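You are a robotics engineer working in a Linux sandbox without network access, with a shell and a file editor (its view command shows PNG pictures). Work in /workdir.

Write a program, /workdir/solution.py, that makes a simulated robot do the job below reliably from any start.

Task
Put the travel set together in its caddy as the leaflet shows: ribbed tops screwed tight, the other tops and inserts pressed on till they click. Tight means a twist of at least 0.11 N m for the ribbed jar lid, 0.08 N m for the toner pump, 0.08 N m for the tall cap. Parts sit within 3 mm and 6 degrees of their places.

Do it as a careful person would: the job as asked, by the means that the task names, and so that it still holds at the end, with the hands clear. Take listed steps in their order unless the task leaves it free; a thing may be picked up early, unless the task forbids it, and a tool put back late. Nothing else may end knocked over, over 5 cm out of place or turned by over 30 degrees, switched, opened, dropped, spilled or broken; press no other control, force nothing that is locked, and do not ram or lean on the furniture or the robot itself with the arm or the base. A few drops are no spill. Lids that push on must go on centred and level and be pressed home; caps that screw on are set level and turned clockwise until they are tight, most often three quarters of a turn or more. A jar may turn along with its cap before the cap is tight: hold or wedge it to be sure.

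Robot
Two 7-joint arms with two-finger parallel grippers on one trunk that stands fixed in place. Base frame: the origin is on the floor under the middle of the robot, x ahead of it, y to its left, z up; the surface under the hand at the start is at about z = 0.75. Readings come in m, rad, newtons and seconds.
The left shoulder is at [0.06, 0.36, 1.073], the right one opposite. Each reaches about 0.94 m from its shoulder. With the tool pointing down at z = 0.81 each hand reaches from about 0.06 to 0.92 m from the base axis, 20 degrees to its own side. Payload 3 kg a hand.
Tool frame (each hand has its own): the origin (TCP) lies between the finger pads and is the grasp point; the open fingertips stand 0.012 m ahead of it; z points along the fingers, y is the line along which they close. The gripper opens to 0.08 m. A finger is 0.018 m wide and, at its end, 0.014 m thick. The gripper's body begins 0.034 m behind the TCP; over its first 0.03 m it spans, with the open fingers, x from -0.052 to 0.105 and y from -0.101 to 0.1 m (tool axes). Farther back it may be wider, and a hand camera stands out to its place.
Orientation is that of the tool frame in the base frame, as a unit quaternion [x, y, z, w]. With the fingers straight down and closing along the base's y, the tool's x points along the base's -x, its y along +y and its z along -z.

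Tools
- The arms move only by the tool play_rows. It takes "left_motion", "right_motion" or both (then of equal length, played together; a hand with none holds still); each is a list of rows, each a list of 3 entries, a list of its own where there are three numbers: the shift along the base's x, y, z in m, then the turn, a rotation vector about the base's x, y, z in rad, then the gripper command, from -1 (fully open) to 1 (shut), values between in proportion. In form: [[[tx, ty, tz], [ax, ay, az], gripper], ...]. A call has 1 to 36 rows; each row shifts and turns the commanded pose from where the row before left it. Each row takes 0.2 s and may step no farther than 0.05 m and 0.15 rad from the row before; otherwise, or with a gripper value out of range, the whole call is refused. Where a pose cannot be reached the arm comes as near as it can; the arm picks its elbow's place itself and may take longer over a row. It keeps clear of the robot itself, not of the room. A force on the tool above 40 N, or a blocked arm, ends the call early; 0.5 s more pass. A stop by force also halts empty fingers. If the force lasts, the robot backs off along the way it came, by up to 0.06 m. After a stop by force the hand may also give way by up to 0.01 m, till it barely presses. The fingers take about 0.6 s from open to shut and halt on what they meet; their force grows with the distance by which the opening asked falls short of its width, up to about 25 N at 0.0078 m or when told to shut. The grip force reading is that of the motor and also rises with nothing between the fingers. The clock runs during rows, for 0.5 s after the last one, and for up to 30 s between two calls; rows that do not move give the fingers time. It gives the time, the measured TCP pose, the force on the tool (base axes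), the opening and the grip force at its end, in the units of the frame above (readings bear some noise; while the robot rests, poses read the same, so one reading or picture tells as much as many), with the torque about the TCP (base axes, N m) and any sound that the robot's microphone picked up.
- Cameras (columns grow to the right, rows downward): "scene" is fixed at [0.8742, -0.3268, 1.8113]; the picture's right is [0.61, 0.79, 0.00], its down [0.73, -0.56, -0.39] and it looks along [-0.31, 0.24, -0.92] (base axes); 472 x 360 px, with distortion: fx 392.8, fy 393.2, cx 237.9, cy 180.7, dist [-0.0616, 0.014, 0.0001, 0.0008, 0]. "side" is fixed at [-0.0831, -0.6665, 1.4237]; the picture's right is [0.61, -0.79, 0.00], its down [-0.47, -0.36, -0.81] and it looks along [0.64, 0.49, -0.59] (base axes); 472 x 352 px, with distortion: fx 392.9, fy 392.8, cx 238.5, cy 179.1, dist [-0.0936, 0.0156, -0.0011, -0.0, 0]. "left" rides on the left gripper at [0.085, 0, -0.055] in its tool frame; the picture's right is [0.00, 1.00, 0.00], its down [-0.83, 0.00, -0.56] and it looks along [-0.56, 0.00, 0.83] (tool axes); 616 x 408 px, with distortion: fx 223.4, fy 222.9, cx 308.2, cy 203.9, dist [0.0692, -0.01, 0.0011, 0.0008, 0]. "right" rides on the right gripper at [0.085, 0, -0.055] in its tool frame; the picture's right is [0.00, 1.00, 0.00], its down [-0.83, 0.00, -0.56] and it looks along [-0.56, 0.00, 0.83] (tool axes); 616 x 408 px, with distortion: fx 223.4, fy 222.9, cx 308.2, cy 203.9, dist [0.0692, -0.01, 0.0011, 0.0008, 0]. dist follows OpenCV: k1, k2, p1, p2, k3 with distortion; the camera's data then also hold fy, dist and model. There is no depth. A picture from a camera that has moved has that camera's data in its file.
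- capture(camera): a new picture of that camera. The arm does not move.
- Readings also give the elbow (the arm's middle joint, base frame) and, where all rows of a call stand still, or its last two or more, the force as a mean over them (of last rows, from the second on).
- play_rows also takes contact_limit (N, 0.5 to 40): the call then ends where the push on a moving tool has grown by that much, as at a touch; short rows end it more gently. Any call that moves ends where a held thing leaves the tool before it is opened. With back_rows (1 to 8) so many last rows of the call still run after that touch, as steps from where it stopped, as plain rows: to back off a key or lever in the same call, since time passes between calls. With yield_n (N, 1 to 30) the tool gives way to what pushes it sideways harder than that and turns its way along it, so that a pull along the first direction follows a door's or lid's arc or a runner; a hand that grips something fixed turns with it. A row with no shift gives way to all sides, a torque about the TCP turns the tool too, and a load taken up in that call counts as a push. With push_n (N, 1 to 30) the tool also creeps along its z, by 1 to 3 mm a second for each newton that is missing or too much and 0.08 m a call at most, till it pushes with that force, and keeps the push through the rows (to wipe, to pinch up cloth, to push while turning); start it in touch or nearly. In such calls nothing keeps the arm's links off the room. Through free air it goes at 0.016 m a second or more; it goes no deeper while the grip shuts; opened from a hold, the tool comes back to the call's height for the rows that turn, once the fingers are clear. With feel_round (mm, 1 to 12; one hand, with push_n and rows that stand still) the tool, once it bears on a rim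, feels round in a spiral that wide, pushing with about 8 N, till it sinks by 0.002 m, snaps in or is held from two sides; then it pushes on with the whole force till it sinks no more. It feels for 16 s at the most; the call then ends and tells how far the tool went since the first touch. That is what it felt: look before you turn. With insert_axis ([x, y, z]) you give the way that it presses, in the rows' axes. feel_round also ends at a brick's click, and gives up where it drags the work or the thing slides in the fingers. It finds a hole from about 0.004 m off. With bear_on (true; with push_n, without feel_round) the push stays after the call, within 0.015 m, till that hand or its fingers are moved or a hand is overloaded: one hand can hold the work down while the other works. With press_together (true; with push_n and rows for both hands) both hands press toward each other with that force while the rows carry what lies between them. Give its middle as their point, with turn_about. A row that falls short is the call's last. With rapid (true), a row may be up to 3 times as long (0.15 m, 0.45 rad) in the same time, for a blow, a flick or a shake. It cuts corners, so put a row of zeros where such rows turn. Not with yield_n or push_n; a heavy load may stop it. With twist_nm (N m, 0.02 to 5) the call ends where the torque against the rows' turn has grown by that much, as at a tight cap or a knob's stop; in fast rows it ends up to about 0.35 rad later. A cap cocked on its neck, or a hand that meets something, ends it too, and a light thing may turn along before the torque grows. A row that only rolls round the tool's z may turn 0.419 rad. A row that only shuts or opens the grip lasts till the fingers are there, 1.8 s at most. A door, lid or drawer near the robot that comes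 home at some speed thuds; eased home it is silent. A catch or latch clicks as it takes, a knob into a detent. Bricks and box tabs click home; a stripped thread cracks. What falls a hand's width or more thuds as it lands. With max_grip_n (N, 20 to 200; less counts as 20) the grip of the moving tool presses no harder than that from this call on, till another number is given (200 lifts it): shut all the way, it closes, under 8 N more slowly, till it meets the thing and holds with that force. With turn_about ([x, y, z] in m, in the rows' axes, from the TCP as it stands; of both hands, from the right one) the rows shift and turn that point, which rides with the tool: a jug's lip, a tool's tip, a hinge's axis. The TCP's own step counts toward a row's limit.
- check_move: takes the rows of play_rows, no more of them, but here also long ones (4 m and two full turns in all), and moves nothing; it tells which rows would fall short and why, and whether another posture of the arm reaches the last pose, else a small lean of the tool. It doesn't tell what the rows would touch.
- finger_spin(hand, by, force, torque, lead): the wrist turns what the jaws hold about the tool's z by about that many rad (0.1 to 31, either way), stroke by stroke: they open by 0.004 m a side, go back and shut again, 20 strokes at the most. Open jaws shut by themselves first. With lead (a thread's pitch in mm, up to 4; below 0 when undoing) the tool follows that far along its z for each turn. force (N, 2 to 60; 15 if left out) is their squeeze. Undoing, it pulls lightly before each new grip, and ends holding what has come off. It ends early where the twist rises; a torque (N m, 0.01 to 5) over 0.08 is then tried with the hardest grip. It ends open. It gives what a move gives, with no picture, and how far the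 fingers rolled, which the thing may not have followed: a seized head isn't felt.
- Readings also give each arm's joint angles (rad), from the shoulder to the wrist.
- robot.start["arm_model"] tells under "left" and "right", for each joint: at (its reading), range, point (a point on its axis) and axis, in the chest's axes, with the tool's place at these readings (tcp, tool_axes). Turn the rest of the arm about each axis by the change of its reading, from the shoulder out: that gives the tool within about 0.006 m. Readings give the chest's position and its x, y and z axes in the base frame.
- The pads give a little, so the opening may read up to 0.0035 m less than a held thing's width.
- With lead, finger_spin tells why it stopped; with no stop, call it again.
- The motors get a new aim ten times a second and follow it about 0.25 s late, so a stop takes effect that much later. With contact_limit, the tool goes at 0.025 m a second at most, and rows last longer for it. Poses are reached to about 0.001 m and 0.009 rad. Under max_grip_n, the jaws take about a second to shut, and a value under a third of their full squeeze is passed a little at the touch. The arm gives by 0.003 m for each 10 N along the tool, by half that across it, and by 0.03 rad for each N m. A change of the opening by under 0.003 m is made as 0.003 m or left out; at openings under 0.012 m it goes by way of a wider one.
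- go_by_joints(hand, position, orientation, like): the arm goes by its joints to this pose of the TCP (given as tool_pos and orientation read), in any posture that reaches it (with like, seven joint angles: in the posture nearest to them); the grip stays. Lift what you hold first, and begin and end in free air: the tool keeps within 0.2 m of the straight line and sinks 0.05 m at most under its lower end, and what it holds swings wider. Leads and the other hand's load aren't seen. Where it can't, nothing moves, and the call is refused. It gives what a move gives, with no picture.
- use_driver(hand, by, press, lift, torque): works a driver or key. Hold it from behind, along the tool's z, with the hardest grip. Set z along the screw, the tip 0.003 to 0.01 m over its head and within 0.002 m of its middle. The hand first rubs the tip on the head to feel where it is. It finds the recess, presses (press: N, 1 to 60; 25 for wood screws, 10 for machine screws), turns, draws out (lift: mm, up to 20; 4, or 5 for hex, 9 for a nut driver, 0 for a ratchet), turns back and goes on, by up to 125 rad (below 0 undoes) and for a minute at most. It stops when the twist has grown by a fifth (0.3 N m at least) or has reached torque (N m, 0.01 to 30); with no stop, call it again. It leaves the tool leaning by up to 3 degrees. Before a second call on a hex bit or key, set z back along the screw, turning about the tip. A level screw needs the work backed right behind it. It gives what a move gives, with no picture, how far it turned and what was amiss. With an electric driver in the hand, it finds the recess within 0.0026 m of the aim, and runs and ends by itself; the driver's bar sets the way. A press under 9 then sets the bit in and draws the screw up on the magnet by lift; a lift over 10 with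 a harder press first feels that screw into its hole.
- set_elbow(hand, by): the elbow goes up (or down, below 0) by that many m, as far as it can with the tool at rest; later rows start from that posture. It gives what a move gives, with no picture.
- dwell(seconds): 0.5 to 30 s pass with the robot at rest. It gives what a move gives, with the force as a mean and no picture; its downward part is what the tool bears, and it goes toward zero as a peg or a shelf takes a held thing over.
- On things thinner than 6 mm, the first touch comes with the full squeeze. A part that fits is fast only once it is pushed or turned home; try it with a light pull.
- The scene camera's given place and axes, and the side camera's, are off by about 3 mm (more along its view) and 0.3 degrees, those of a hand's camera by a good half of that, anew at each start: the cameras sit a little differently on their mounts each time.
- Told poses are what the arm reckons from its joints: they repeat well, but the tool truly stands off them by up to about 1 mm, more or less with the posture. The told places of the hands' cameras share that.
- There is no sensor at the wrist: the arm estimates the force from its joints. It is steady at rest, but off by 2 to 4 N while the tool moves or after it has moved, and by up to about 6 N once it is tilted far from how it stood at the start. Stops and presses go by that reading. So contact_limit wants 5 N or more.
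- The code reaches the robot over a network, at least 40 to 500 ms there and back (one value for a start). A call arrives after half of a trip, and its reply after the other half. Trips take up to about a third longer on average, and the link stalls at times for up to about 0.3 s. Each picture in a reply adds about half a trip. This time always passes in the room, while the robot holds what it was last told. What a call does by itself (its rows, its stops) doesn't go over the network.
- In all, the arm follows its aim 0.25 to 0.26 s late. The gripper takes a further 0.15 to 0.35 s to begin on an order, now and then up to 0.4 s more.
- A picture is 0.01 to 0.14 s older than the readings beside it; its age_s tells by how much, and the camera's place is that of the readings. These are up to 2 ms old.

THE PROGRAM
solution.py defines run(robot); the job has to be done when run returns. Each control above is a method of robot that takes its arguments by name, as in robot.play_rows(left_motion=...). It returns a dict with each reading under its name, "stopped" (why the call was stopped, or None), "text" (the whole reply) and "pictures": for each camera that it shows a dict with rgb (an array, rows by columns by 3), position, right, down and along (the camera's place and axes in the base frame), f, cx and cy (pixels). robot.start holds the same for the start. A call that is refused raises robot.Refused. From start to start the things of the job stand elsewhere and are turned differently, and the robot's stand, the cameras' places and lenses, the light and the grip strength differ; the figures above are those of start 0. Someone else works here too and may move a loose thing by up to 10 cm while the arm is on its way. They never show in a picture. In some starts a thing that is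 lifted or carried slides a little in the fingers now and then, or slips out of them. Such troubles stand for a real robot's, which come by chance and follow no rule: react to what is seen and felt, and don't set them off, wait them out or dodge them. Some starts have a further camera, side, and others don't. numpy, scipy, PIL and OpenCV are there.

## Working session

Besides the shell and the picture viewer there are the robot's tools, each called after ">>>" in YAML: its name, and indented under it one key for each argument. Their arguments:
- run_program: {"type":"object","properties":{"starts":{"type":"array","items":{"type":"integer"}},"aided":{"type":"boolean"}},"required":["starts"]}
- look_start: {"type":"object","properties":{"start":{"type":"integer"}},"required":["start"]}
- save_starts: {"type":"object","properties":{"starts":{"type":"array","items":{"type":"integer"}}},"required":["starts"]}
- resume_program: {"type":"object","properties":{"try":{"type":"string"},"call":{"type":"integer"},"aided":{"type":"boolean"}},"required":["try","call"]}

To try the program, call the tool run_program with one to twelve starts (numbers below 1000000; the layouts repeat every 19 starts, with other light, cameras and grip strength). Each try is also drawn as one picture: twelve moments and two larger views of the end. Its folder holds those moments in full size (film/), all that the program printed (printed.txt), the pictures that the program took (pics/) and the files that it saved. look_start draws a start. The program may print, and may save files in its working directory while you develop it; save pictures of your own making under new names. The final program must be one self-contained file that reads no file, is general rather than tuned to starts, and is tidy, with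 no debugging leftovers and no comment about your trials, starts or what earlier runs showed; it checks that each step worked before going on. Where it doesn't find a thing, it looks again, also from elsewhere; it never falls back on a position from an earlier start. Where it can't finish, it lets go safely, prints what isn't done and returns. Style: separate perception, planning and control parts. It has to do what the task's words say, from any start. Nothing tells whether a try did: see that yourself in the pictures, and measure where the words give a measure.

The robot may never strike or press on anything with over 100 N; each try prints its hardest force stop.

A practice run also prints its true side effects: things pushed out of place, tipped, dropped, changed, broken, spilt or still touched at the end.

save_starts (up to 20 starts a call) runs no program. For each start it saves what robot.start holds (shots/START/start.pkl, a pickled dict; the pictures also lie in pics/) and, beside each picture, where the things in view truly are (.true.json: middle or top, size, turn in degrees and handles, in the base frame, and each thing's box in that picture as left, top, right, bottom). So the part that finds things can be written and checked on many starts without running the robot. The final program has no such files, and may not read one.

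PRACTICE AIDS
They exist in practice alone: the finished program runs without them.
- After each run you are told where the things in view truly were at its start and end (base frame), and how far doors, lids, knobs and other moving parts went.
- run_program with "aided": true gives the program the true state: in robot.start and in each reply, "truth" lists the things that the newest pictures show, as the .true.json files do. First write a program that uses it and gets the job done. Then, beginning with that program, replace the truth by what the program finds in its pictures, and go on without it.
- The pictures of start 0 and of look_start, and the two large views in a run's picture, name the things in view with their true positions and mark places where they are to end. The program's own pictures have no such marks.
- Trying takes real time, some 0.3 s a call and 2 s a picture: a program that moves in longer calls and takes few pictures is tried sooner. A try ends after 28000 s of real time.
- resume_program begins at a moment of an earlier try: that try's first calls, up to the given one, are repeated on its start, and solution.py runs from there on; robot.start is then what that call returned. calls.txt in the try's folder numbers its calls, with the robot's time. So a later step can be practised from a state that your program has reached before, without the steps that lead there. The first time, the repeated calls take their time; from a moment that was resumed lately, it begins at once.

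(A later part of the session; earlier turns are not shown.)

```bash
cd /workdir && cat src/b5_job.py src/c5_scene.py && cat src/c2_fit.py && sed -n 1,200p pic.py
```

```text
@dataclass
class Step:
    """Where a part goes and how it is handled. Lengths are given in mm and kept in m."""

    onto: str  # what it goes into or onto
    fit: str  # "loose", "click" or "screw"
    seat: float  # the height of its foot above the foot of that
    travel: float  # how far above its seat it is let go, or meets its catch or its thread
    width: float  # its width where it is held
    hold: float  # the height of the TCP above its foot when it is held from above
    turns: float = 0.0  # the length of its thread

    def __post_init__(self):
        self.seat, self.travel, self.width, self.hold = np.array([self.seat, self.travel, self.width, self.hold]) * MM


# In the order of the leaflet.
STEPS = {
    "brush handle": Step("caddy", "loose", 6, 0, 23.6, 38),
    "lip balm": Step("caddy", "loose", 6, 0, 19.4, 32),
    "square jar": Step("caddy", "loose", 6, 0, 47.2, 33),
    "brush head": Step("brush handle", "click", 45.5, 6.5, 31.2, 15),
    "cream refill": Step("square jar", "loose", 3.5, 4, 32.8, 48),
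    "wide cover": Step("brush head", "click", 3.5, 1.5, 31.6, 20),
    "balm cap": Step("lip balm", "click", 31.6, 1.5, 20.4, 19),
    "jar lid": Step("square jar", "screw", 32.3, 3.4, 47.6, 19, 1.25),
    "talc shaker": Step("caddy", "loose", 6, 0, 37.8, 45),
    "roller bottle": Step("caddy", "loose", 6, 0, 34.4, 45),
    "toner bottle": Step("caddy", "loose", 6, 0, 34.8, 60),
    "sifter": Step("talc shaker", "click", 59.8, 1, 31.8, 20),
    "ball holder": Step("roller bottle", "click", 56.7, 6.2, 25.8, 22),
    "toner pump": Step("toner bottle", "screw", 14, 4.5, 27.2, 75, 1.5),
    "talc cap": Step("talc shaker", "click", 59.8, 1.2, 37.4, 18),
    "roller ball": Step("ball holder", "loose", 10, 5, 20, 19),
    "pump button": Step("toner pump", "click", 79.2, 1.2, 17.6, 16),
    "tall cap": Step("roller bottle", "screw", 56, 3.5, 34.4, 29, 1.25),
    "narrow cover": Step("toner pump", "click", 73.8, 1.4, 26, 20),
}


def carriers(name):
    """The part and those that carry it, down to the one that stands in the caddy."""
    onto = STEPS[name].onto
    return [name] + ([] if onto == "caddy" else carriers(onto))


@cache
def stacked(names):
    """One shape for parts that have been put together; the first of them stands in the caddy."""
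    lifts = [sum(STEPS[part].seat for part in carriers(name)[:-1]) for name in names]
    return Shape(*(lathe.lifted(lift) for name, lift in zip(names, lifts) for lathe in SHAPES[name].lathes),
                 paint=SHAPES[names[0]].paint)


FIXTURES = ("left mat", "right mat", "leaflet", "basket", "caddy", "pump stand")




def bare_ground(views, table, mats):
    """Points of the table top and its mats, each with the radius of the empty ground round it."""
    cell = 5 * MM
    grid, within = raster(table, cell, 3 * cell)
    places, total = np.dstack([grid, np.full(grid.shape[:2], (TABLE + MAT) / 2)]), 0
    for view in views:
        tones = sample(view.tones, view.project(places))
        seen = in_sight(view, places.reshape(-1, 3)).reshape(grid.shape[:2])
        total = total + seen * np.where(likeness(tones, "wood") + likeness(tones, "mat") > 4 * STRAY, 1, -0.7)
    empty = (total > 0) | (floor_under(places, mats) > TABLE)
    empty = cv2.morphologyEx(empty.astype(np.uint8), cv2.MORPH_CLOSE, np.ones((3, 3)))
    inland = cv2.distanceTransform(within.astype(np.uint8), cv2.DIST_L2, 5) * cell - 0.025
    radii = np.minimum(cv2.distanceTransform(empty, cv2.DIST_L2, 5) * cell, inland)
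    return places[::3, ::3].reshape(-1, 3), radii[::3, ::3].ravel()


class Scene:
    """What is known about the things on the table."""

    def __init__(self):
        self.poses = {}
        self.placed = []
        self.doubtful = []
        self.missing = {}
        self.oriented = set()
        self.table = self.bare = None

    @property
    def mats(self):
        return [(SHAPES[name], self.poses[name]) for name in ("left mat", "right mat") if name in self.poses]

    @property
    def slabs(self):
        """The flat things on which a part may come to rest."""
        return [*self.mats, (SHAPES["caddy"], self.poses["caddy"])]

    @property
    def loose(self):
        return [name for name in self.poses if name in STEPS and name not in self.placed]

    def put(self, name, T):
        """Notes where a part is. The ball always counts as upright."""
        self.poses[name] = pose(None, apply(T, SHAPES[name].middle) - SHAPES[name].middle) if name == "roller ball" else rigid(T)
        self.missing.pop(name, None)

    def lose(self, name, place):
        """Notes that a part has to be looked for round a place."""
        self.poses.pop(name, None)
        self.oriented.discard(name)
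        self.placed = [part for part in self.placed if part != name]
        self.missing[name] = place

    def carry(self, names, T):
        """Moves things together, so that the first of them gets that pose."""
        motion = T @ inverse(self.poses[names[0]])
        self.poses.update({name: rigid(motion @ self.poses[name]) for name in names})

    def things(self, ignore=()):
        """The shapes and poses of all that rises above the mats."""
        return [(SHAPES[name], T) for name, T in self.poses.items() if name not in ignore and not name.endswith("mat")]

    def obstacles(self, ignore=()):
        """Points on the things; the basket counts as taller for its handles and wares."""
        clouds = [apply(T, shape.sparse_cloud * [1, 1, 1.25 if shape is SHAPES["basket"] else 1]) for shape, T in self.things(ignore)]
        return np.vstack([np.zeros((0, 3)), *clouds])

    def seat(self, name):
        """Where a part belongs, going by the nearest of its carriers that is in place."""
        onto, (x, y) = STEPS[name].onto, WELLS.get(name, (0, 0))
        base = self.poses[onto] if onto == "caddy" or onto in self.placed else self.seat(onto)
        return base @ pose(None, [x * MM, y * MM, STEPS[name].seat])

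    def socket(self, name, kind):
        """The pose of a part in its "seat", or of the pump as it hangs in its "stand" or loose in the bottle's "neck"."""
        if kind == "stand":
            return self.poses["pump stand"] @ PUMP_IN_STAND
        return raised(self.seat(name), (kind == "neck") * STEPS[name].travel)

    def on_seat(self, name):
        return name in self.poses and apart(SHAPES[name], self.poses[name], self.seat(name)) < 2.5 * MM

    def on_socket(self, name):
        """Whether a part is on its seat, or about as high above it as its catch or its thread begins."""
        heights = np.linspace(0, STEPS[name].travel, 4) if name in self.poses else ()
        return any(apart(SHAPES[name], self.poses[name], raised(self.seat(name), height)) < 3 * MM for height in heights)

    def depth(self, name, kind):
        """How far the foot of a part in its socket is below the socket's rim."""
        holders = ("pump stand",) if kind == "stand" else ("caddy", *self.stack(name))
        return max(self.poses[part][2, 3] + SHAPES[part].height for part in holders) - self.socket(name, kind)[2, 3]

    def stack(self, name):
        """The parts that are in place in the well where this one belongs, the lowest first."""
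        return tuple(part for part in self.placed if carriers(part)[-1] == carriers(name)[-1])

    def loose_near(self, places, but):
        """The loose parts near any of the places, those first that are the most in a hand's way."""
        gaps = {}
        for name in set(self.loose) - {but}:
            cloud = apply(self.poses[name], SHAPES[name].sparse_cloud)
            distances = np.linalg.norm(cloud[:, None, :2] - np.array(places)[:, :2], axis=2).min(1)
            if distances.min() < 0.13:
                gaps[name] = (distances - 2 * (cloud[:, 2] - TABLE)).min()
        return sorted(gaps, key=gaps.get)

    def free_spots(self, name, shun):
        """A few flat, empty spots with their costs: the more room round them and the nearer to the part, the better."""
        reach, (points, radii) = SHAPES[name].reach, self.bare
        flat = floor_under(points, self.mats, reach + 6 * MM) == floor_under(points, self.mats, -reach - 6 * MM)
        points = points[flat & (radii > reach + 6 * MM)]
        points[:, 2] = floor_under(points, self.mats)
        gaps = cKDTree(self.obstacles((name,))[:, :2]).query(points[:, :2])[0] - reach
        origin = self.poses.get(name, self.poses["caddy"])[:3, 3]
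        costs = 2 * np.linalg.norm(points - origin, axis=1) + 0.03 / np.clip(gaps, MM, 0.12)
        from_mats = np.min([np.abs(apply(inverse(mat), points)[:, :2]).max(1) for _, mat in self.mats], axis=0)
        costs[(gaps < 12 * MM) | (from_mats > 0.3) | (points[:, 0] > self.poses["leaflet"][0, 3])] = np.inf
        for place in shun:
            costs[np.linalg.norm(points[:, :2] - place[:2], axis=1) < 0.14 + reach] = np.inf
        spots = []
        while len(spots) < 12 and np.isfinite(costs).any():
            spots.append((costs.min(), points[costs.argmin()]))
            costs[np.linalg.norm(points - spots[-1][1], axis=1) < 0.06] = np.inf
        return spots




@dataclass
class Fit:
    """A fitted pose, the share of the expected edges that were found there, and the number of edge points in view."""

    pose: np.ndarray
    support: float = 0.0
    points: int = 0
    spread: np.ndarray = None
    fill: float = 0.0
    worth: float = 0.0


def behind_fingers(view, points, margin=1.5 * MM):
    """Which points the view's own gripper hides, or the part in it."""
    to_tool = inverse(view.tool)
    eye, local = view.mount[:3, 3], apply(to_tool, points)
    boxes = gripper_boxes(view.opening)[:7] + margin * np.array([-1, 1])[:, None]
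    with np.errstate(divide="ignore", invalid="ignore"):
        crossings = (boxes[None] - eye) / (local - eye)[:, None, None]
    enter, leave = crossings.min(2).max(2), crossings.max(2).min(2)
    hidden = ((enter < leave) & (leave > 0) & (enter < 1)).any(1)
    if view.load:
        shape, back = view.load[0], inverse(view.load[1])
        hidden |= shape.hides(apply(back, local), apply(back, eye), 2 * margin)
    return hidden


def in_sight(view, points, others=(), margin=1.0 * MM):
    """Which points are in the picture and hidden neither by the gripper nor by the other (shape, pose) pairs."""
    seen = view.framed(view.project(points)) & ~behind_fingers(view, points)
    if seen.any():
        middle = points[seen].mean(0)
        size, way = np.linalg.norm(points[seen] - middle, axis=1).max(), view.eye - middle
        for shape, T in others:
            offset = apply(T, shape.middle) - middle
            if np.linalg.norm(offset - np.clip(offset @ way / (way @ way), 0, 1) * way) < size + shape.reach:
                back = inverse(T)
                seen[seen] = ~shape.hides(apply(back, points[seen]), apply(back, view.eye), margin, skip=2 * margin + MM)
    return seen


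def visible_edges(shape, T, view, others):
    places, tangents, _, outline = shape.edges(apply(inverse(T), view.eye))
    seen = in_sight(view, apply(T, places), others) if others is not None else slice(None)
    return places[seen], tangents[seen], outline[seen]


def match_edges(view, points, tangents, reach):
    """For points on edges of a model: how far off the picture's edge is, its contrast, and how the distance changes
    as the points move (pixels per m), with the length in pixels that each point stands for."""
    pixels = view.project(points)
    slopes = (view.project(points[:, None] + 1e-4 * np.eye(3)) - pixels[:, None]) / 1e-4
    along = np.einsum("ni,nij->nj", tangents, slopes)
    across = unit(along)[:, ::-1] * [1, -1]
    offsets, _, contrast = edge_profiles(view.image, pixels, across, reach)
    peaks, at = edge_peaks(offsets, contrast)
    best = (np.minimum(peaks, 0.25) * np.exp(-(at / reach) ** 2)).argmax(1)[:, None]
    gap, contrast = np.take_along_axis(at, best, 1)[:, 0], np.take_along_axis(peaks, best, 1)[:, 0]
    return gap, contrast, np.einsum("nij,nj->ni", slopes, across), np.linalg.norm(along, axis=1)


def stiffness(shift, tilt, axes=np.eye(3)):
    """How firmly a fit is tied to its prior pose, given the expected errors along and about the axes."""
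    frame = np.kron(np.eye(2), axes)
    return frame @ np.diag(1 / np.r_[np.ones(3) * shift, np.ones(3) * tilt] ** 2) @ frame.T


def fit_pose(shape, prior, views, tie, others=(), reaches=(6, 4, 3, 2, 2), start=None, pivot=None):
    """Moves a shape until its edges lie on those in the pictures. The tie holds its pivot (its foot) near the prior."""
    T = prior if start is None else start
    pivot = np.zeros(3) if pivot is None else pivot
    for step, reach in enumerate(reaches):
        if step % 3 == 0:
            edges = [(view, *visible_edges(shape, T, view, others)[:2]) for view in views]
            edges = [edge for edge in edges if len(edge[1]) > 5]
            if not edges:
                return Fit(T)
        centre, rows = apply(T, pivot), []
        for view, places, tangents in edges:
            points = apply(T, places)
            gap, contrast, slope, length = match_edges(view, points, tangents @ T[:3, :3].T, reach)
            rows.append(np.c_[gap, contrast, np.minimum(length * shape.spacing / 4, 1), slope, np.cross(points - centre, slope)])
        rows = np.vstack(rows)
        gap, found, share, J = rows[:, 0], np.clip(rows[:, 1] / 0.05 - 0.3, 0, 1), rows[:, 2], rows[:, 3:]
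        error = np.r_[apply(prior, pivot) - centre, rotvec_of(prior[:3, :3] @ T[:3, :3].T)]
        move, scale = np.zeros(6), 0.3 * reach
        for _ in range(4):
            weights = share * found / (1 + ((gap - J @ move) / scale) ** 2) ** 2 / (2 * scale) ** 2
            information = (J.T * weights) @ J + tie
            move = np.linalg.solve(information, (J.T * weights) @ gap + tie @ error)
        T = shifted(turned_about(T, move[3:], centre), move[:3])
    close = np.exp(-0.5 * ((gap - J @ move) / 0.8) ** 2)
    return Fit(T, float((share * found * close).sum() / share.sum()), len(gap), np.sqrt(np.diag(np.linalg.inv(information))))


class PadEdges:
    """The straight edges of the two dark finger pads that the hand's own camera sees, in the tool frame."""

    spacing = 1.0 * MM
    SIZE = (7.5, -4.7, 10.5, 2.0, 10.1, 8.92, -6.2)

    def __init__(self, opening):
        side, rear, tip, inner, outer, link, far = self.SIZE
        lines = [((side, inner, tip), (side, outer, tip)), ((side, outer, tip), (side, outer, rear)),
                 ((side, link, rear), (-side, link, rear)), ((-side, link, far), (-side, inner, far))]
        places, tangents = [], []
        for (a, b), way in itertools.product(np.array(lines) * MM + [0, opening / 2, 0], (1, -1)):
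            places.append(np.linspace(a, b, 12)[2:-2] * [1, way, 1])
            tangents.append(np.tile(way * unit(b - a) * [1, way, 1], (8, 1)))
        self.places, self.tangents = np.vstack(places), np.vstack(tangents)

    def edges(self, _eye):
        return self.places, self.tangents, None, np.ones(len(self.places), bool)

    def darkness(self, view, shifts):
        """For each shift of the pads, how much darker the picture is just inside their edges than just outside."""
        outward = 1.5 * unit(view.project(self.places + MM * self.tangents) - view.project(self.places))[:, ::-1] * [1, -1]
        light, pixels = np.log(view.image.mean(2) + 8), view.project(self.places + shifts[:, None])
        return np.clip(sample(light, pixels + outward) - sample(light, pixels - outward), -0.4, 0.4).mean(1)


def find_mount(views):
    """Where a camera truly sits on its gripper, from pictures with equally open fingers; and how well they fit."""
    view = views[0].from_tool()
    view.image, view.mount = np.mean([v.image for v in views], 0), CAMERA_MOUNT
    tie, pads = stiffness(3 * MM, [0.002, 0.002, 0.004], CAMERA_MOUNT[:3, :3]), PadEdges(view.opening)
    shifts = (np.array(list(np.ndindex(25, 25, 25))) - 12) * [0.6 * MM, 0.6 * MM, MM] @ CAMERA_MOUNT[:3, :3].T
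    start = pose(None, shifts[pads.darkness(view, shifts).argmax()])
    fit = fit_pose(pads, np.eye(4), [view], tie, None, (3, 2, 2, 2, 1.5, 1.5), start, view.eye)
    return inverse(fit.pose) @ CAMERA_MOUNT, fit.support
"""python pic.py RUN call call ... [k=scale] : sheet of the pictures taken at those calls"""
from logv import *
R=Run(sys.argv[1]); cs=[int(a) for a in sys.argv[2:] if a.isdigit()]; opt=dict(a.split('=') for a in sys.argv[2:] if '=' in a)
ims=[]
for c in cs:
    im=cv2.imread(R.files[c])
    if 'box' in opt: x0,y0,x1,y1=map(int,opt['box'].split(',')); im=im[y0:y1,x0:x1]
    im=cv2.resize(im,None,fx=float(opt.get('k',1)),fy=float(opt.get('k',1)),interpolation=cv2.INTER_CUBIC)
    im=(255*(im/255.)**float(opt.get('g',0.8))).astype(np.uint8); cv2.putText(im,str(c),(5,18),0,0.6,(0,255,255),2); ims.append(im)
n=int(opt.get('n',2)); ims+=[0*ims[0]]*(-len(ims)%n)
cv2.imwrite('tmp/a.png',np.vstack([np.hstack(ims[i:i+n]) for i in range(0,len(ims),n)]))
```

```bash
cd /workdir && cat src/c3_search.py src/c4_find.py
```

```text
MAT_COLOUR = np.array([88.0, 102.0, 105.0])
STRAY = 0.05


def colour_gain(views):
    """The factors that bring a camera's colours to those of the table of materials, judged by the mat."""
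    colours = np.vstack([cv2.blur(view.rgb, (3, 3))[20:260:4, ::4].reshape(-1, 3) for view in views]).astype(float)
    r, g, b = np.log(colours + 4).T
    wood = np.median(g[(r - g > 0.25) & (g - b > 0.6)])
    mat = (b - r > 0.03) & (b - r < 0.5) & (g - r > 0.03) & (np.abs(b - g) < 0.2) & (np.abs(g - wood) < 0.35)
    return (MAT_COLOUR / np.median(colours[mat], 0)).astype(np.float32)


def likeness(tones, material):
    """The density of the material's tones at each pixel's tone."""
    total = 0
    for cloud in np.array(MATERIALS[material]) / 100:
        (a, b, c), spread = cloud[6:], cloud[3:6]
        whiten = np.linalg.inv(np.linalg.cholesky(np.array([[1, a, b], [a, 1, c], [b, c, 1]]) * np.outer(spread, spread)))
        squares = cv2.transform(tones, np.c_[whiten, -whiten @ cloud[:3]]) ** 2
        fall = 1 + cv2.transform(squares, np.full((1, 3), 0.2))
        total = total + np.float32(0.07 * np.linalg.det(whiten) / len(MATERIALS[material])) / (fall * fall) ** 2
    return total


def raster(area, cell, border=0.0):
    """A grid of places that covers a convex polygon and a border round it, and which of them lie in the polygon."""
    low, high = area.min(0) - border, area.max(0) + border
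    grid = np.dstack(np.meshgrid(*map(np.arange, low, high, [cell, cell]), indexing="ij"))
    corners = np.round((area - low) / cell).astype(np.int32)[:, ::-1]
    return grid, cv2.fillConvexPoly(np.zeros(grid.shape[:2], np.uint8), corners, 1) > 0


def around(point, reach, bounds=None):
    """A rectangle round a point, as far as it is within the bounds (a convex polygon)."""
    area = np.asarray(point)[:2] + np.array([[-1, -1], [1, -1], [1, 1], [-1, 1]]) * reach
    if bounds is not None:
        size, common = cv2.intersectConvexConvex(area.astype(np.float32), bounds.astype(np.float32))
        return common[:, 0].astype(float) if size > 0 else area
    return area


def by_rays(view, test):
    """A test of the camera's rays, made on a coarse grid and spread over the whole picture."""
    rows, columns = view.rgb.shape[:2]
    grid = np.dstack(np.meshgrid(np.arange(4, columns, 8), np.arange(4, rows, 8)))
    passed = test(view.rays(grid)).reshape(grid.shape[:2]).astype(np.float32)
    return cv2.resize(passed, (columns, rows), interpolation=cv2.INTER_NEAREST)


def view_depth(view):
    """How far each pixel sees: not at all on the gripper and at the picture's border, else far."""
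    depth = 9 * by_rays(view, lambda rays: ~behind_fingers(view, view.eye + rays))
    depth[:4] = depth[-1] = depth[:, 0] = depth[:, -1] = 0
    return depth


def looks_onto(view, table):
    """1 for the pixels whose rays meet the table top, else 0."""
    sides = np.roll(table, -1, 0) - table

    def test(rays):
        offsets = (view.eye + rays * (TABLE - view.eye[2]) / np.minimum(rays[:, 2:], -1e-3))[:, None, :2] - table
        turns = sides[:, 0] * offsets[..., 1] - sides[:, 1] * offsets[..., 0]
        return (turns > 0).all(1) | (turns < 0).all(1)
    return by_rays(view, test)


def find_table(views):
    """The outline of the wooden table top, as far as the pictures show it."""
    grid, _ = raster(around([0.55, 0], np.array([0.6, 0.9])), 6 * MM)
    places, total = np.dstack([grid, np.full(grid.shape[:2], TABLE)]), 0
    for view in views:
        seen = in_sight(view, places.reshape(-1, 3)).reshape(grid.shape[:2])
        total = total + seen * np.where(likeness(sample(view.tones, view.project(places)), "wood") > 10 * STRAY, 1, -0.3)
    wood = cv2.morphologyEx((total > 0).astype(np.uint8), cv2.MORPH_OPEN, np.ones((5, 5)))
    return cv2.approxPolyDP(cv2.convexHull(grid[wood > 0].astype(np.float32)), 4 * MM, True)[:, 0].astype(float)


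class Evidence:
    """What some pictures say about where a thing is, beyond what the table and the known things explain."""

    def __init__(self, views, table, ground=("wood", "mat")):
        self.views = views
        self.ground = [STRAY + sum(likeness(view.tones, material) for material in ground) for view in views]
        self.depth = [view_depth(view) for view in views]
        self.unclaimed = [looks_onto(view, table).astype(np.float32) for view in views]

    def explain(self, shape, T):
        """Takes a known thing into account: it claims the pixels that look like it and hides what is behind it."""
        cloud = apply(T, shape.cloud)
        for view, ground, depth, unclaimed in zip(self.views, self.ground, self.depth, self.unclaimed):
            ahead = (cloud - view.eye) @ view.camera[:3, 2] > 10 * MM
            if ahead.sum() < 3:
                continue
            outline = cv2.convexHull(np.round(view.project(cloud[ahead])).astype(np.int32))
            inside = cv2.dilate(cv2.fillConvexPoly(np.zeros(depth.shape, np.uint8), outline, 1), np.ones((3, 3))) > 0
            if inside.any():
                own = sum(likeness(view.tones[inside][None], material)[0] for material, _ in shape.paint)
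                unclaimed[inside] *= 3 * own < ground[inside]
                away = np.linalg.norm(apply(T, shape.heart) - view.eye) + max(0.0, 2 * (shape.reach - 50 * MM))
                depth[inside] = np.minimum(depth[inside], away + 0.5 * shape.half_width)

    def votes(self, shape):
        """For each view and material of the shape: from -1 (ground) to 1 (that material) for each pixel.

        Stray colours say nothing against a mat, since things stand on it."""
        found = [np.array([likeness(view.tones, material) for material, _ in shape.paint]) for view in self.views]
        if shape is SHAPES["mat"]:
            found = [own + STRAY for own in found]
        return [np.minimum((own - ground) / (own + ground), unclaimed)
                for own, ground, unclaimed in zip(found, self.ground, self.unclaimed)]

    def lookup(self, k, points):
        """The pixels of points in view k, whether they are in sight, and the unit vectors to its eye."""
        view, depth = self.views[k], self.depth[k]
        pixels = (view.project(points) + 0.5).astype(np.int32)
        u, v = np.clip(pixels[..., 0], 0, depth.shape[1] - 1), np.clip(pixels[..., 1], 0, depth.shape[0] - 1)
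        sight = view.eye - points
        away = np.sqrt(np.einsum("...i,...i", sight, sight))
        return u, v, away < depth[v, u], sight / away[..., None]

    def score(self, shape, votes, R, hearts, swell=1.0):
        """For poses given by axes and hearts: the votes summed over the outline's area, and that area in sight.

        Both are means over the views, in units of the shape's mean outline area."""
        points, normals, areas, coats = shape.sparse_skin
        turns = R.transpose(0, 2, 1)
        points, normals = hearts[:, None] + swell * (points - shape.heart) @ turns, normals @ turns
        total, seen = 0, 0
        for k, vote in enumerate(votes):
            u, v, visible, sight = self.lookup(k, points)
            weights = np.maximum(np.einsum("npi,npi->np", normals, sight), 0) * visible * areas
            total, seen = total + (weights * vote[coats, v, u]).sum(1), seen + weights.sum(1)
        scale = 4 * swell ** 2 / areas.sum() / len(votes)
        return total * scale, seen * scale

    def spots(self, shape, votes, area, heights, count):
        """How strongly and where the shape's colours gather within the area (a convex polygon), the best first."""
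        cell = max(4 * MM, shape.half_width / 12)
        grid, within = raster(area, cell, 2 * shape.half_width)
        size = 2 * int(0.7 * shape.half_width / cell) + 1
        best = np.full(grid.shape[:2], -1.0)
        for height in heights:
            total, seen = 0, 0
            for k, vote in enumerate(votes):
                u, v, visible, _ = self.lookup(k, np.dstack([grid, np.full(grid.shape[:2], height)]))
                total, seen = total + vote[:, v, u].max(0) * visible, seen + visible
            mean = total / (seen + 0.25 * len(votes))
            best = np.maximum(best, cv2.blur(mean, (size, size)) - np.maximum(cv2.blur(mean, (3 * size, 3 * size)) + 0.2, 0))
        found, best = [], np.where(within, best, -2)
        while not found or (len(found) < count and best.max() > max(found[0][0] - 0.7, -0.4)):
            peak = np.unravel_index(best.argmax(), best.shape)
            found.append((best[peak], grid[peak]))
            best[np.linalg.norm(grid - grid[peak], axis=2) < 1.5 * shape.half_width] = -2
        return found


def resting_heights(shape, R):
    """How high the shape's heart is above its lowest point, for each of the axes R."""
    return -(R[:, 2] @ (shape.cloud - shape.heart).T).min(1)


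def climb(evidence, shape, votes, R, places, floors, tumbling, random):
    """Improves poses by trial and error, keeping ever fewer of them. Each rests on a floor between those two heights."""
    places = np.c_[places, np.full(len(places), np.mean(floors))]
    twists = [0.25, 0.25, 0.35] if tumbling else [0, 0, 0.15]
    for keep, trials, reach in ((60, 6, 1.0), (16, 12, 1.0), (10, 14, 0.7), (6, 16, 0.5), (5, 20, 0.3), (4, 20, 0.2), (4, 20, 0.1)):
        n = min(keep, len(R))
        noise = random.normal(size=(n, trials, 6)) * reach * (np.arange(trials) > 0)[:, None]
        R = turn((noise[..., 3:] * twists).reshape(-1, 3)) @ np.repeat(R[:n], trials, 0)
        places = (places[:n, None] + noise[..., :3] * [0.3 * shape.half_width, 0.3 * shape.half_width, 4 * MM]).reshape(-1, 3)
        places[:, 2] = np.clip(places[:, 2], *floors)
        scores = evidence.score(shape, votes, R, places + np.outer(resting_heights(shape, R), UP))[0].reshape(n, trials)
        chosen = (np.arange(n) * trials + scores.argmax(1))[np.argsort(-scores.max(1))]
        R, places = R[chosen], places[chosen]
    hearts = places + np.outer(resting_heights(shape, R), UP)
    return [pose(axes, heart - axes @ shape.heart) for axes, heart in zip(R, hearts)]


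LOOSE_ORDER = ("square jar", "toner bottle", "jar lid", "talc shaker", "roller bottle", "tall cap", "talc cap", "cream refill",
               "brush handle", "brush head", "lip balm", "toner pump", "sifter", "balm cap", "pump button", "roller ball",
               "ball holder", "wide cover", "narrow cover")
CREDIBLE, CONVINCING, PLAIN = 1.1, 1.4, 2.0
LOW, HIGH = (TABLE, MAT), (TABLE + 20 * MM, TABLE + 23 * MM)  # floors: the table or a mat, and the top of the caddy
CADDY_YAWS = np.arange(8) * np.pi / 8
LEAFLET_LEAN = 31 * DEG
STAND_ON_MAT = pose(None, [88 * MM, 101 * MM, 6 * MM])
PUMP_IN_STAND = pose(None, [0, 0, 3.5 * MM])


def tilt_of(T):
    return angle_between(T[:3, 2], UP)


def lies(T):
    return abs(T[2, 2]) < 0.7


def upright(T, pivot=np.zeros(3)):
    return turned_about(T, swing(T[:3, 2], UP), apply(T, pivot))


def flipped(shape, T):
    return turned_about(T, np.pi * T[:3, 0], apply(T, shape.heart))


def aligned(shape, T, like):
    """The pose turned about the shape's own axis to be as like the other as its symmetry allows."""
    R = T[:3, :3].T @ like[:3, :3]
    angle = np.arctan2(R[1, 0] - R[0, 1], R[0, 0] + R[1, 1])
    return T @ pose(turn((angle - shape.square * wrapped(angle, np.pi / 2)) * UP))


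def apart(shape, A, B):
    """How far the shape's two ends are from each other's places at two poses."""
    ends = [np.zeros(3), 2 * shape.middle]
    return float(np.linalg.norm(apply(A, ends) - apply(B, ends), axis=1).max())


def attitudes(shape):
    """A spread of the ways in which a loose part may lean, lie or stand on its head."""
    slender = shape.height > 4 * shape.half_width
    tilts = [(15, 4), (60, 6), (90, 20 if slender else 10), (180, shape.height < 3 * shape.half_width)]
    spins = [0, 45 * DEG] if shape.square else [0]
    return [turn(way * UP) @ turn([0, tilt * DEG, 0]) @ turn(spin * UP) for tilt, count in tilts
            for way in np.arange(count) * 2 * np.pi / max(count, 1) for spin in spins[:2 if tilt < 30 else 1]]


def floor_under(points, slabs, margin=0.0):
    """The height of the table under each point, or of one of the flat things on it, taken larger by the margin."""
    floor = np.full(np.shape(points)[:-1], TABLE)
    for shape, T in slabs:
        (slab, *wells), local = shape.lathes, apply(inverse(T), points)[..., :2]
        top = np.where((np.abs(local) < slab.core + slab.radius + margin).all(-1), shape.height, 0)
        for well in wells:
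            top[np.linalg.norm(np.maximum(np.abs(local - well.centre) - well.core, 0), axis=-1) < well.profile[-1, 0] - margin] = WELL_FLOOR
        floor = np.maximum(floor, TABLE + top)
    return floor


def unrest(shape, T, slabs):
    """How far a pose would have a thing sink into what it rests on, or float above it."""
    cloud = apply(T, shape.cloud)
    sunk = (floor_under(cloud, slabs, -4 * MM) - cloud[:, 2]).max()
    afloat = (cloud[:, 2] - floor_under(cloud, slabs, 4 * MM)).min()
    return max(sunk - 2 * MM, afloat - 2 * MM, 0.0)


def coverage(evidence, shape, T):
    """From 1 where the pictures show the shape's colours at that pose to -1 where they show ground; 0 if it is hidden."""
    (total,), (seen,) = evidence.score(shape, evidence.votes(shape), T[None, :3, :3], apply(T, shape.heart)[None])
    return float(total / max(seen, 0.5))


def judged(evidence, shape, votes, fit):
    """Adds how well the colours fill the fit's outline and stop there, and what the fit is worth in all."""
    R, heart = fit.pose[None, :3, :3], apply(fit.pose, shape.heart)[None]
    (total,), (seen,) = evidence.score(shape, votes, R, heart)
    (wide_total,), (wide_seen,) = evidence.score(shape, votes, R, heart, 1.5)
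    beyond = (wide_total - total) / max(wide_seen - seen, 0.1)
    fit.fill = float(total / max(seen, 0.1) - max(beyond + 0.2, 0))
    fit.worth = fit.fill * min(seen, 1.3) ** 0.5 + 1.5 * fit.support
    return fit


def candidates(evidence, shape, votes, spots, floors, axes, tumbling, random):
    """The few distinct poses near the spots that cover the shape's colours best."""
    places, axes = map(np.array, zip(*itertools.product(spots, axes)))
    found = []
    for T in climb(evidence, shape, votes, axes, places, floors, tumbling, random):
        marks = apply(T, [np.zeros(3), 2 * shape.middle, [shape.radius * shape.square, 0, 0]])
        if all(np.abs(marks - other).max() > 0.25 * shape.half_width for _, other in found):
            found.append((T, marks))
    return [T for T, _ in found[:4]]


def find_standing(shape, evidence, area, yaws, random, lean=0.0):
    """Finds a large thing that stands on the table at about one of the yaws."""
    votes = evidence.votes(shape)
    axes = [turn(yaw * UP) @ turn([0, lean, 0]) for yaw in yaws]
    spots = [spot for _, spot in evidence.spots(shape, votes, area, [TABLE + shape.heart[2] * np.cos(lean)], 3)]
    spots += [spots[0] + 0.3 * shape.half_width * level(way * np.pi / 2)[:2] for way in range(4)]
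    poses = [raised(T, TABLE - T[2, 3]) for T in candidates(evidence, shape, votes, spots, LOW, axes, False, random)]
    if shape is SHAPES["caddy"]:
        poses += [T @ pose(turn(np.pi * UP)) for T in poses]
    tie = stiffness([10 * MM, 10 * MM, 0.5 * MM], [0.001, 0.001, 0.1])
    fits = [judged(evidence, shape, votes, fit_pose(shape, T, evidence.views, tie, (), (14, 10, 7, 5, 3, 2))) for T in poses]
    return max(fits, key=lambda fit: fit.worth, default=None)


def settled(shape, T, slabs, within=5 * MM):
    """The nearest pose in which a shape stands or lies flat; if that is so near the floor under it, then right on it."""
    up, heart = T[2, :3], apply(T, shape.heart)
    side = level(heading(up) - shape.square * wrapped(heading(up), np.pi / 2))
    T = turned_about(T, swing(T[:3, :3] @ max(UP, -UP, side, key=lambda way: way @ up), UP), heart)
    rise = floor_under(heart, slabs) + resting_heights(shape, T[None, :3, :3])[0] - heart[2]
    return raised(T, rise * (abs(rise) < within))


def fit_loose(shape, T, views, others, slabs, reaches=(5, 4, 3, 3, 2, 2)):
    """Fits a loose part. One that all but stands or lies flat is taken to do so, unless a mat's edge may tilt it."""
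    fit = fit_pose(shape, T, views, stiffness(4 * MM, 0.2), others, reaches, pivot=shape.heart)
    flat = settled(shape, fit.pose, slabs)
    if turn_between(flat, fit.pose) < 14 * DEG:
        tie, cloud = stiffness([3 * MM, 3 * MM, 0.5 * MM], [0.002, 0.002, 0.1]), apply(flat, shape.sparse_cloud)
        flat_fit = fit_pose(shape, flat, views, tie, others, (3, 2, 2), pivot=shape.heart)
        even = floor_under(cloud, slabs, 2 * MM).max() == floor_under(cloud, slabs, -2 * MM).min()
        if flat_fit.support > fit.support - (0.12 if even or turn_between(flat, fit.pose) < 5 * DEG else 0.02):
            return flat_fit
    return fit


def openness(shape, T, views, others, end):
    """How open a cap looks at its foot (0) or its top (1): above 0 if open, below if shut, 0 if out of sight.

    A bore is darker than its rim and than the wall."""
    ring, found = np.array([level(angle * DEG) for angle in range(0, 360, 30)]), []
    for view in views:
        sight = unit(apply(inverse(T), view.eye) - shape.middle)
        disc = np.vstack([0.25 * ring, 0.55 * ring]) * shape.bore + end * shape.height * UP
        rim = ring * (shape.bore + shape.radius) / 2 + end * shape.height * UP
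        wall = [shape.radius * level(heading(sight) + aside) + height * shape.height * UP
                for aside in np.linspace(-0.6, 0.6, 7) for height in (0.35, 0.5, 0.65)]
        if (2 * end - 1) * sight[2] > 0.35 and in_sight(view, apply(T, np.vstack([disc, wall])), others).mean() > 0.9:
            disc, rim, wall = (np.median(sample(view.tones, view.project(apply(T, points))), 0) for points in (disc, rim, wall))
            found.append((rim + 0.5 * wall - 1.5 * disc)[2] - 0.55)
    return float(np.mean(found)) if found else 0.0


def find_loose(name, evidence, area, floors, others, slabs, random):
    """Finds a part that stands, leans or lies within the area, on a floor between those two heights."""
    shape = SHAPES[name]
    votes = evidence.votes(shape)

    def rated(T):
        fit = judged(evidence, shape, votes, fit_loose(shape, T, evidence.views, others, slabs))
        fit.worth -= unrest(shape, fit.pose, slabs) / (10 * MM) + 0.2 * (tilt_of(fit.pose) > 105 * DEG)
        return fit

    spins = [turn(spin * DEG * UP) for spin in ([0, 30, 60] if shape.square else [0])]
    fits, heights = [], floors[0] + np.array([shape.heart[2], shape.half_width])
    for rank, (strength, spot) in enumerate(evidence.spots(shape, votes, area, heights, 12)):
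        best = max([fit.worth for fit in fits], default=0)
        if best > CONVINCING and (rank > 2 or strength < 0.1):
            break
        here = [rated(T) for T in candidates(evidence, shape, votes, [spot], floors, spins, False, random)[:2]]
        if max(fit.worth for fit in here) < PLAIN:
            here += [rated(T) for T in candidates(evidence, shape, votes, [spot], floors, attitudes(shape), True, random)[:3]]
        fits += here
    best = max(fits, key=lambda fit: fit.worth)
    if tilt_of(best.pose) < 45 * DEG:
        return best
    other = rated(flipped(shape, best.pose))
    return other if other.worth > best.worth or shape.clear and not lies(best.pose) else best
```

```bash
cd /workdir && python logv.py 35_68 570 600; python pic.py 35_68 586 588
```

```text
0 t0 survey [] True (47s)
586 t1101 measure_seated tall cap none
586 t1101 follow_socket tall cap False caddy [-1.1 -0.9  0. ] e=[-0.8 -0.6 -0.1] tilt  roller bottle [-0.7 -1.1 -0.4] e=[  8.2 -13.8  -3.9] ti
588 t1102 measure_seated tall cap none
588 t1102 follow_socket tall cap False caddy [0.1 0.1 0.3] e=[-0.7 -0.5  0.2] tilt  roller bottle [0.1 0.1 0.3] e=[  8.3 -13.6  -3.7] ti
589 t1104 next_move narrow cover -> narrow cover left lean 0 w26 seat cpu 0
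594 t1119 confirm narrow cover True: e=[-0.6  1.   0.6] tilt 0/0 -> e=[-0.8  0.   0.6] tilt 0/0
597 t1125 insert ['left', 'seat']  (12s)
```

View /workdir/tmp/a.png

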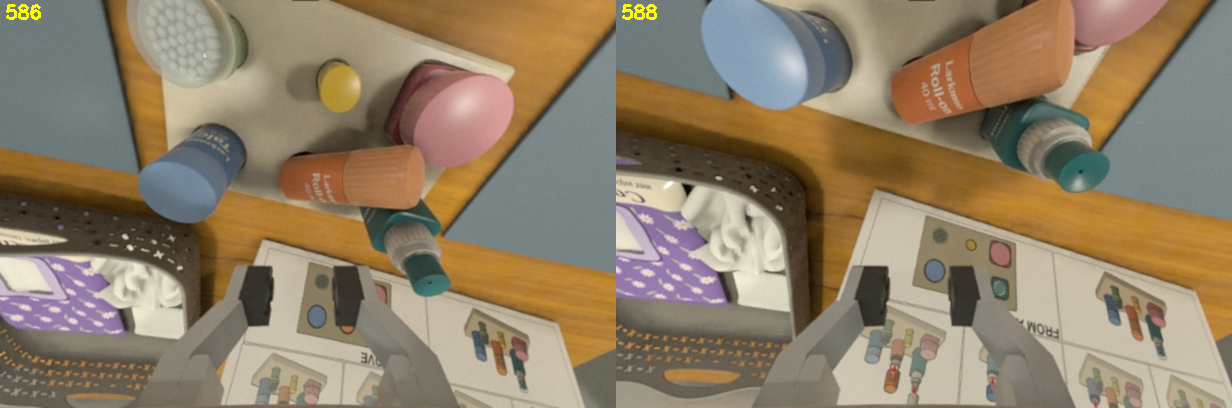

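```bash
cd /workdir && python logv.py 35_68 570 590 c | cut -c1-260
```

```text
0 t0 survey [] True (47s)
      570 t1070 play r n2 d=[0. 0. 0.] -> [615.5 -81.  840.5] yaw -61 lean 0.1 F=[0 2 2] Mz 0.25 w66.4 g0  
      571 t1072 play r n2 d=[0. 0. 0.] -> [615.6 -80.9 840.6] yaw -61 lean 0.1 F=[0 2 2] Mz 0.25 w43.4 g0  
      572 t1080 play r n36 d=[-0.1  0.2  0. ] -> [615.5 -81.  840.1] yaw -136 lean 0.1 F=[0 2 0] Mz 0.05 w43.4 g0  
      573 t1081 play r n1 d=[0.3 0.1 1.4] conta=8-> [615.5 -81.1 841.3] yaw -136 lean 0.2 F=[1 1 0] Mz 0.07 w43.4 g0  
      574 t1082 play r n2 d=[0. 0. 0.] -> [615.7 -81.2 842.4] yaw -136 lean 0.2 F=[0 1 2] Mz 0.02 w34.2 g28  
      575 t1084 play r n6 d=[-0.   0.1  0. ] push_=16-> [616.6 -80.3 842. ] yaw -166 lean 0.4 F=[-2  0 16] Mz 0.25 w34.2 g27  
      576 t1086 play r n6 d=[0.  0.1 0. ] push_=16-> [616.7 -80.6 841.7] yaw 164 lean 0.3 F=[-2  2 15] Mz 0.14 w34.2 g28  
      577 t1088 play r n6 d=[0.1 0.1 0. ] push_=16-> [616.7 -80.3 841.1] yaw 134 lean 0.4 F=[-1  0 16] Mz 0.12 w34.2 g28  
      578 t1090 play r n6 d=[0.1 0.  0. ] push_=16-> [616.9 -80.5 841.1] yaw 104 lean 0.2 F=[-1  0 15] Mz 0.21 w34.0 g28  
      579 t1092 play r n6 d=[ 0.1 -0.   0. ] push_=16-> [616.7 -80.6 841. ] yaw 74 lean 0.1 F=[-4  1 18] Mz 0.15 w34.0 g28  
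      580 t1094 play r n6 d=[ 0.1 -0.1  0. ] push_=16-> [617.  -80.2 841. ] yaw 44 lean 0.1 F=[-3  2 14] Mz 0.06 w34.0 g27  
      581 t1096 play r n6 d=[ 0.  -0.1  0. ] push_=16-> [617.  -80.1 841. ] yaw 14 lean 0.3 F=[-1  1 17] Mz 0.24 w34.0 g28  
      582 t1096 play r n1 d=[0.  0.  6.6] -> [616.3 -80.2 841.2] yaw 14 lean 0.2 F=[2 1 3] Mz 0.14 w34.0 g27  
      583 t1098 play r n2 d=[0. 0. 0.] -> [615.9 -80.8 840.3] yaw 14 lean 0.3 F=[2 1 2] Mz 0.13 w53.1 g0  
      584 t1099 play r n2 d=[-0.1 -0.  45. ] -> [615.8 -80.7 884.8] yaw 14 lean 0.1 F=[1 2 0] Mz 0.00 w53.1 g0  
      585 t1101 play r n2 d=[0. 0. 0.] -> [615.9 -80.6 884.7] yaw 14 lean 0.1 F=[2 2 0] Mz 0.00 w26.0 g0  
      586 capture
586 t1101 measure_seated tall cap none
586 t1101 follow_socket tall cap False caddy [-1.1 -0.9  0. ] e=[-0.8 -0.6 -0.1] tilt  roller bottle [-0.7 -1.1 -0.4] e=[  8.2 -13.8  -3.9] ti
      587 t1102 play r n4 d=[57.5 13.4 10. ] -> [672.6 -67.2 895.1] yaw 14 lean 0.1 F=[0 3 0] Mz 0.07 w26.0 g0  
      588 capture
588 t1102 measure_seated tall cap none
588 t1102 follow_socket tall cap False caddy [0.1 0.1 0.3] e=[-0.7 -0.5  0.2] tilt  roller bottle [0.1 0.1 0.3] e=[  8.3 -13.6  -3.7] ti
      589 t1104 play r n4 d=[-57.2 -13.4  -9.8] -> [616.  -81.2 885.2] yaw 14 lean 0.1 F=[1 2 1] Mz 0.13 w26.0 g0  
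589 t1104 next_move narrow cover -> narrow cover left lean 0 w26 seat cpu 0
      590 t1110 play r n22 d=[-196.  -539.2  214.4] -> [ 420.3 -618.6 1099.6] yaw -40 lean 0.3 F=[1 2 1] Mz 0.04 w26.0 g0  
```

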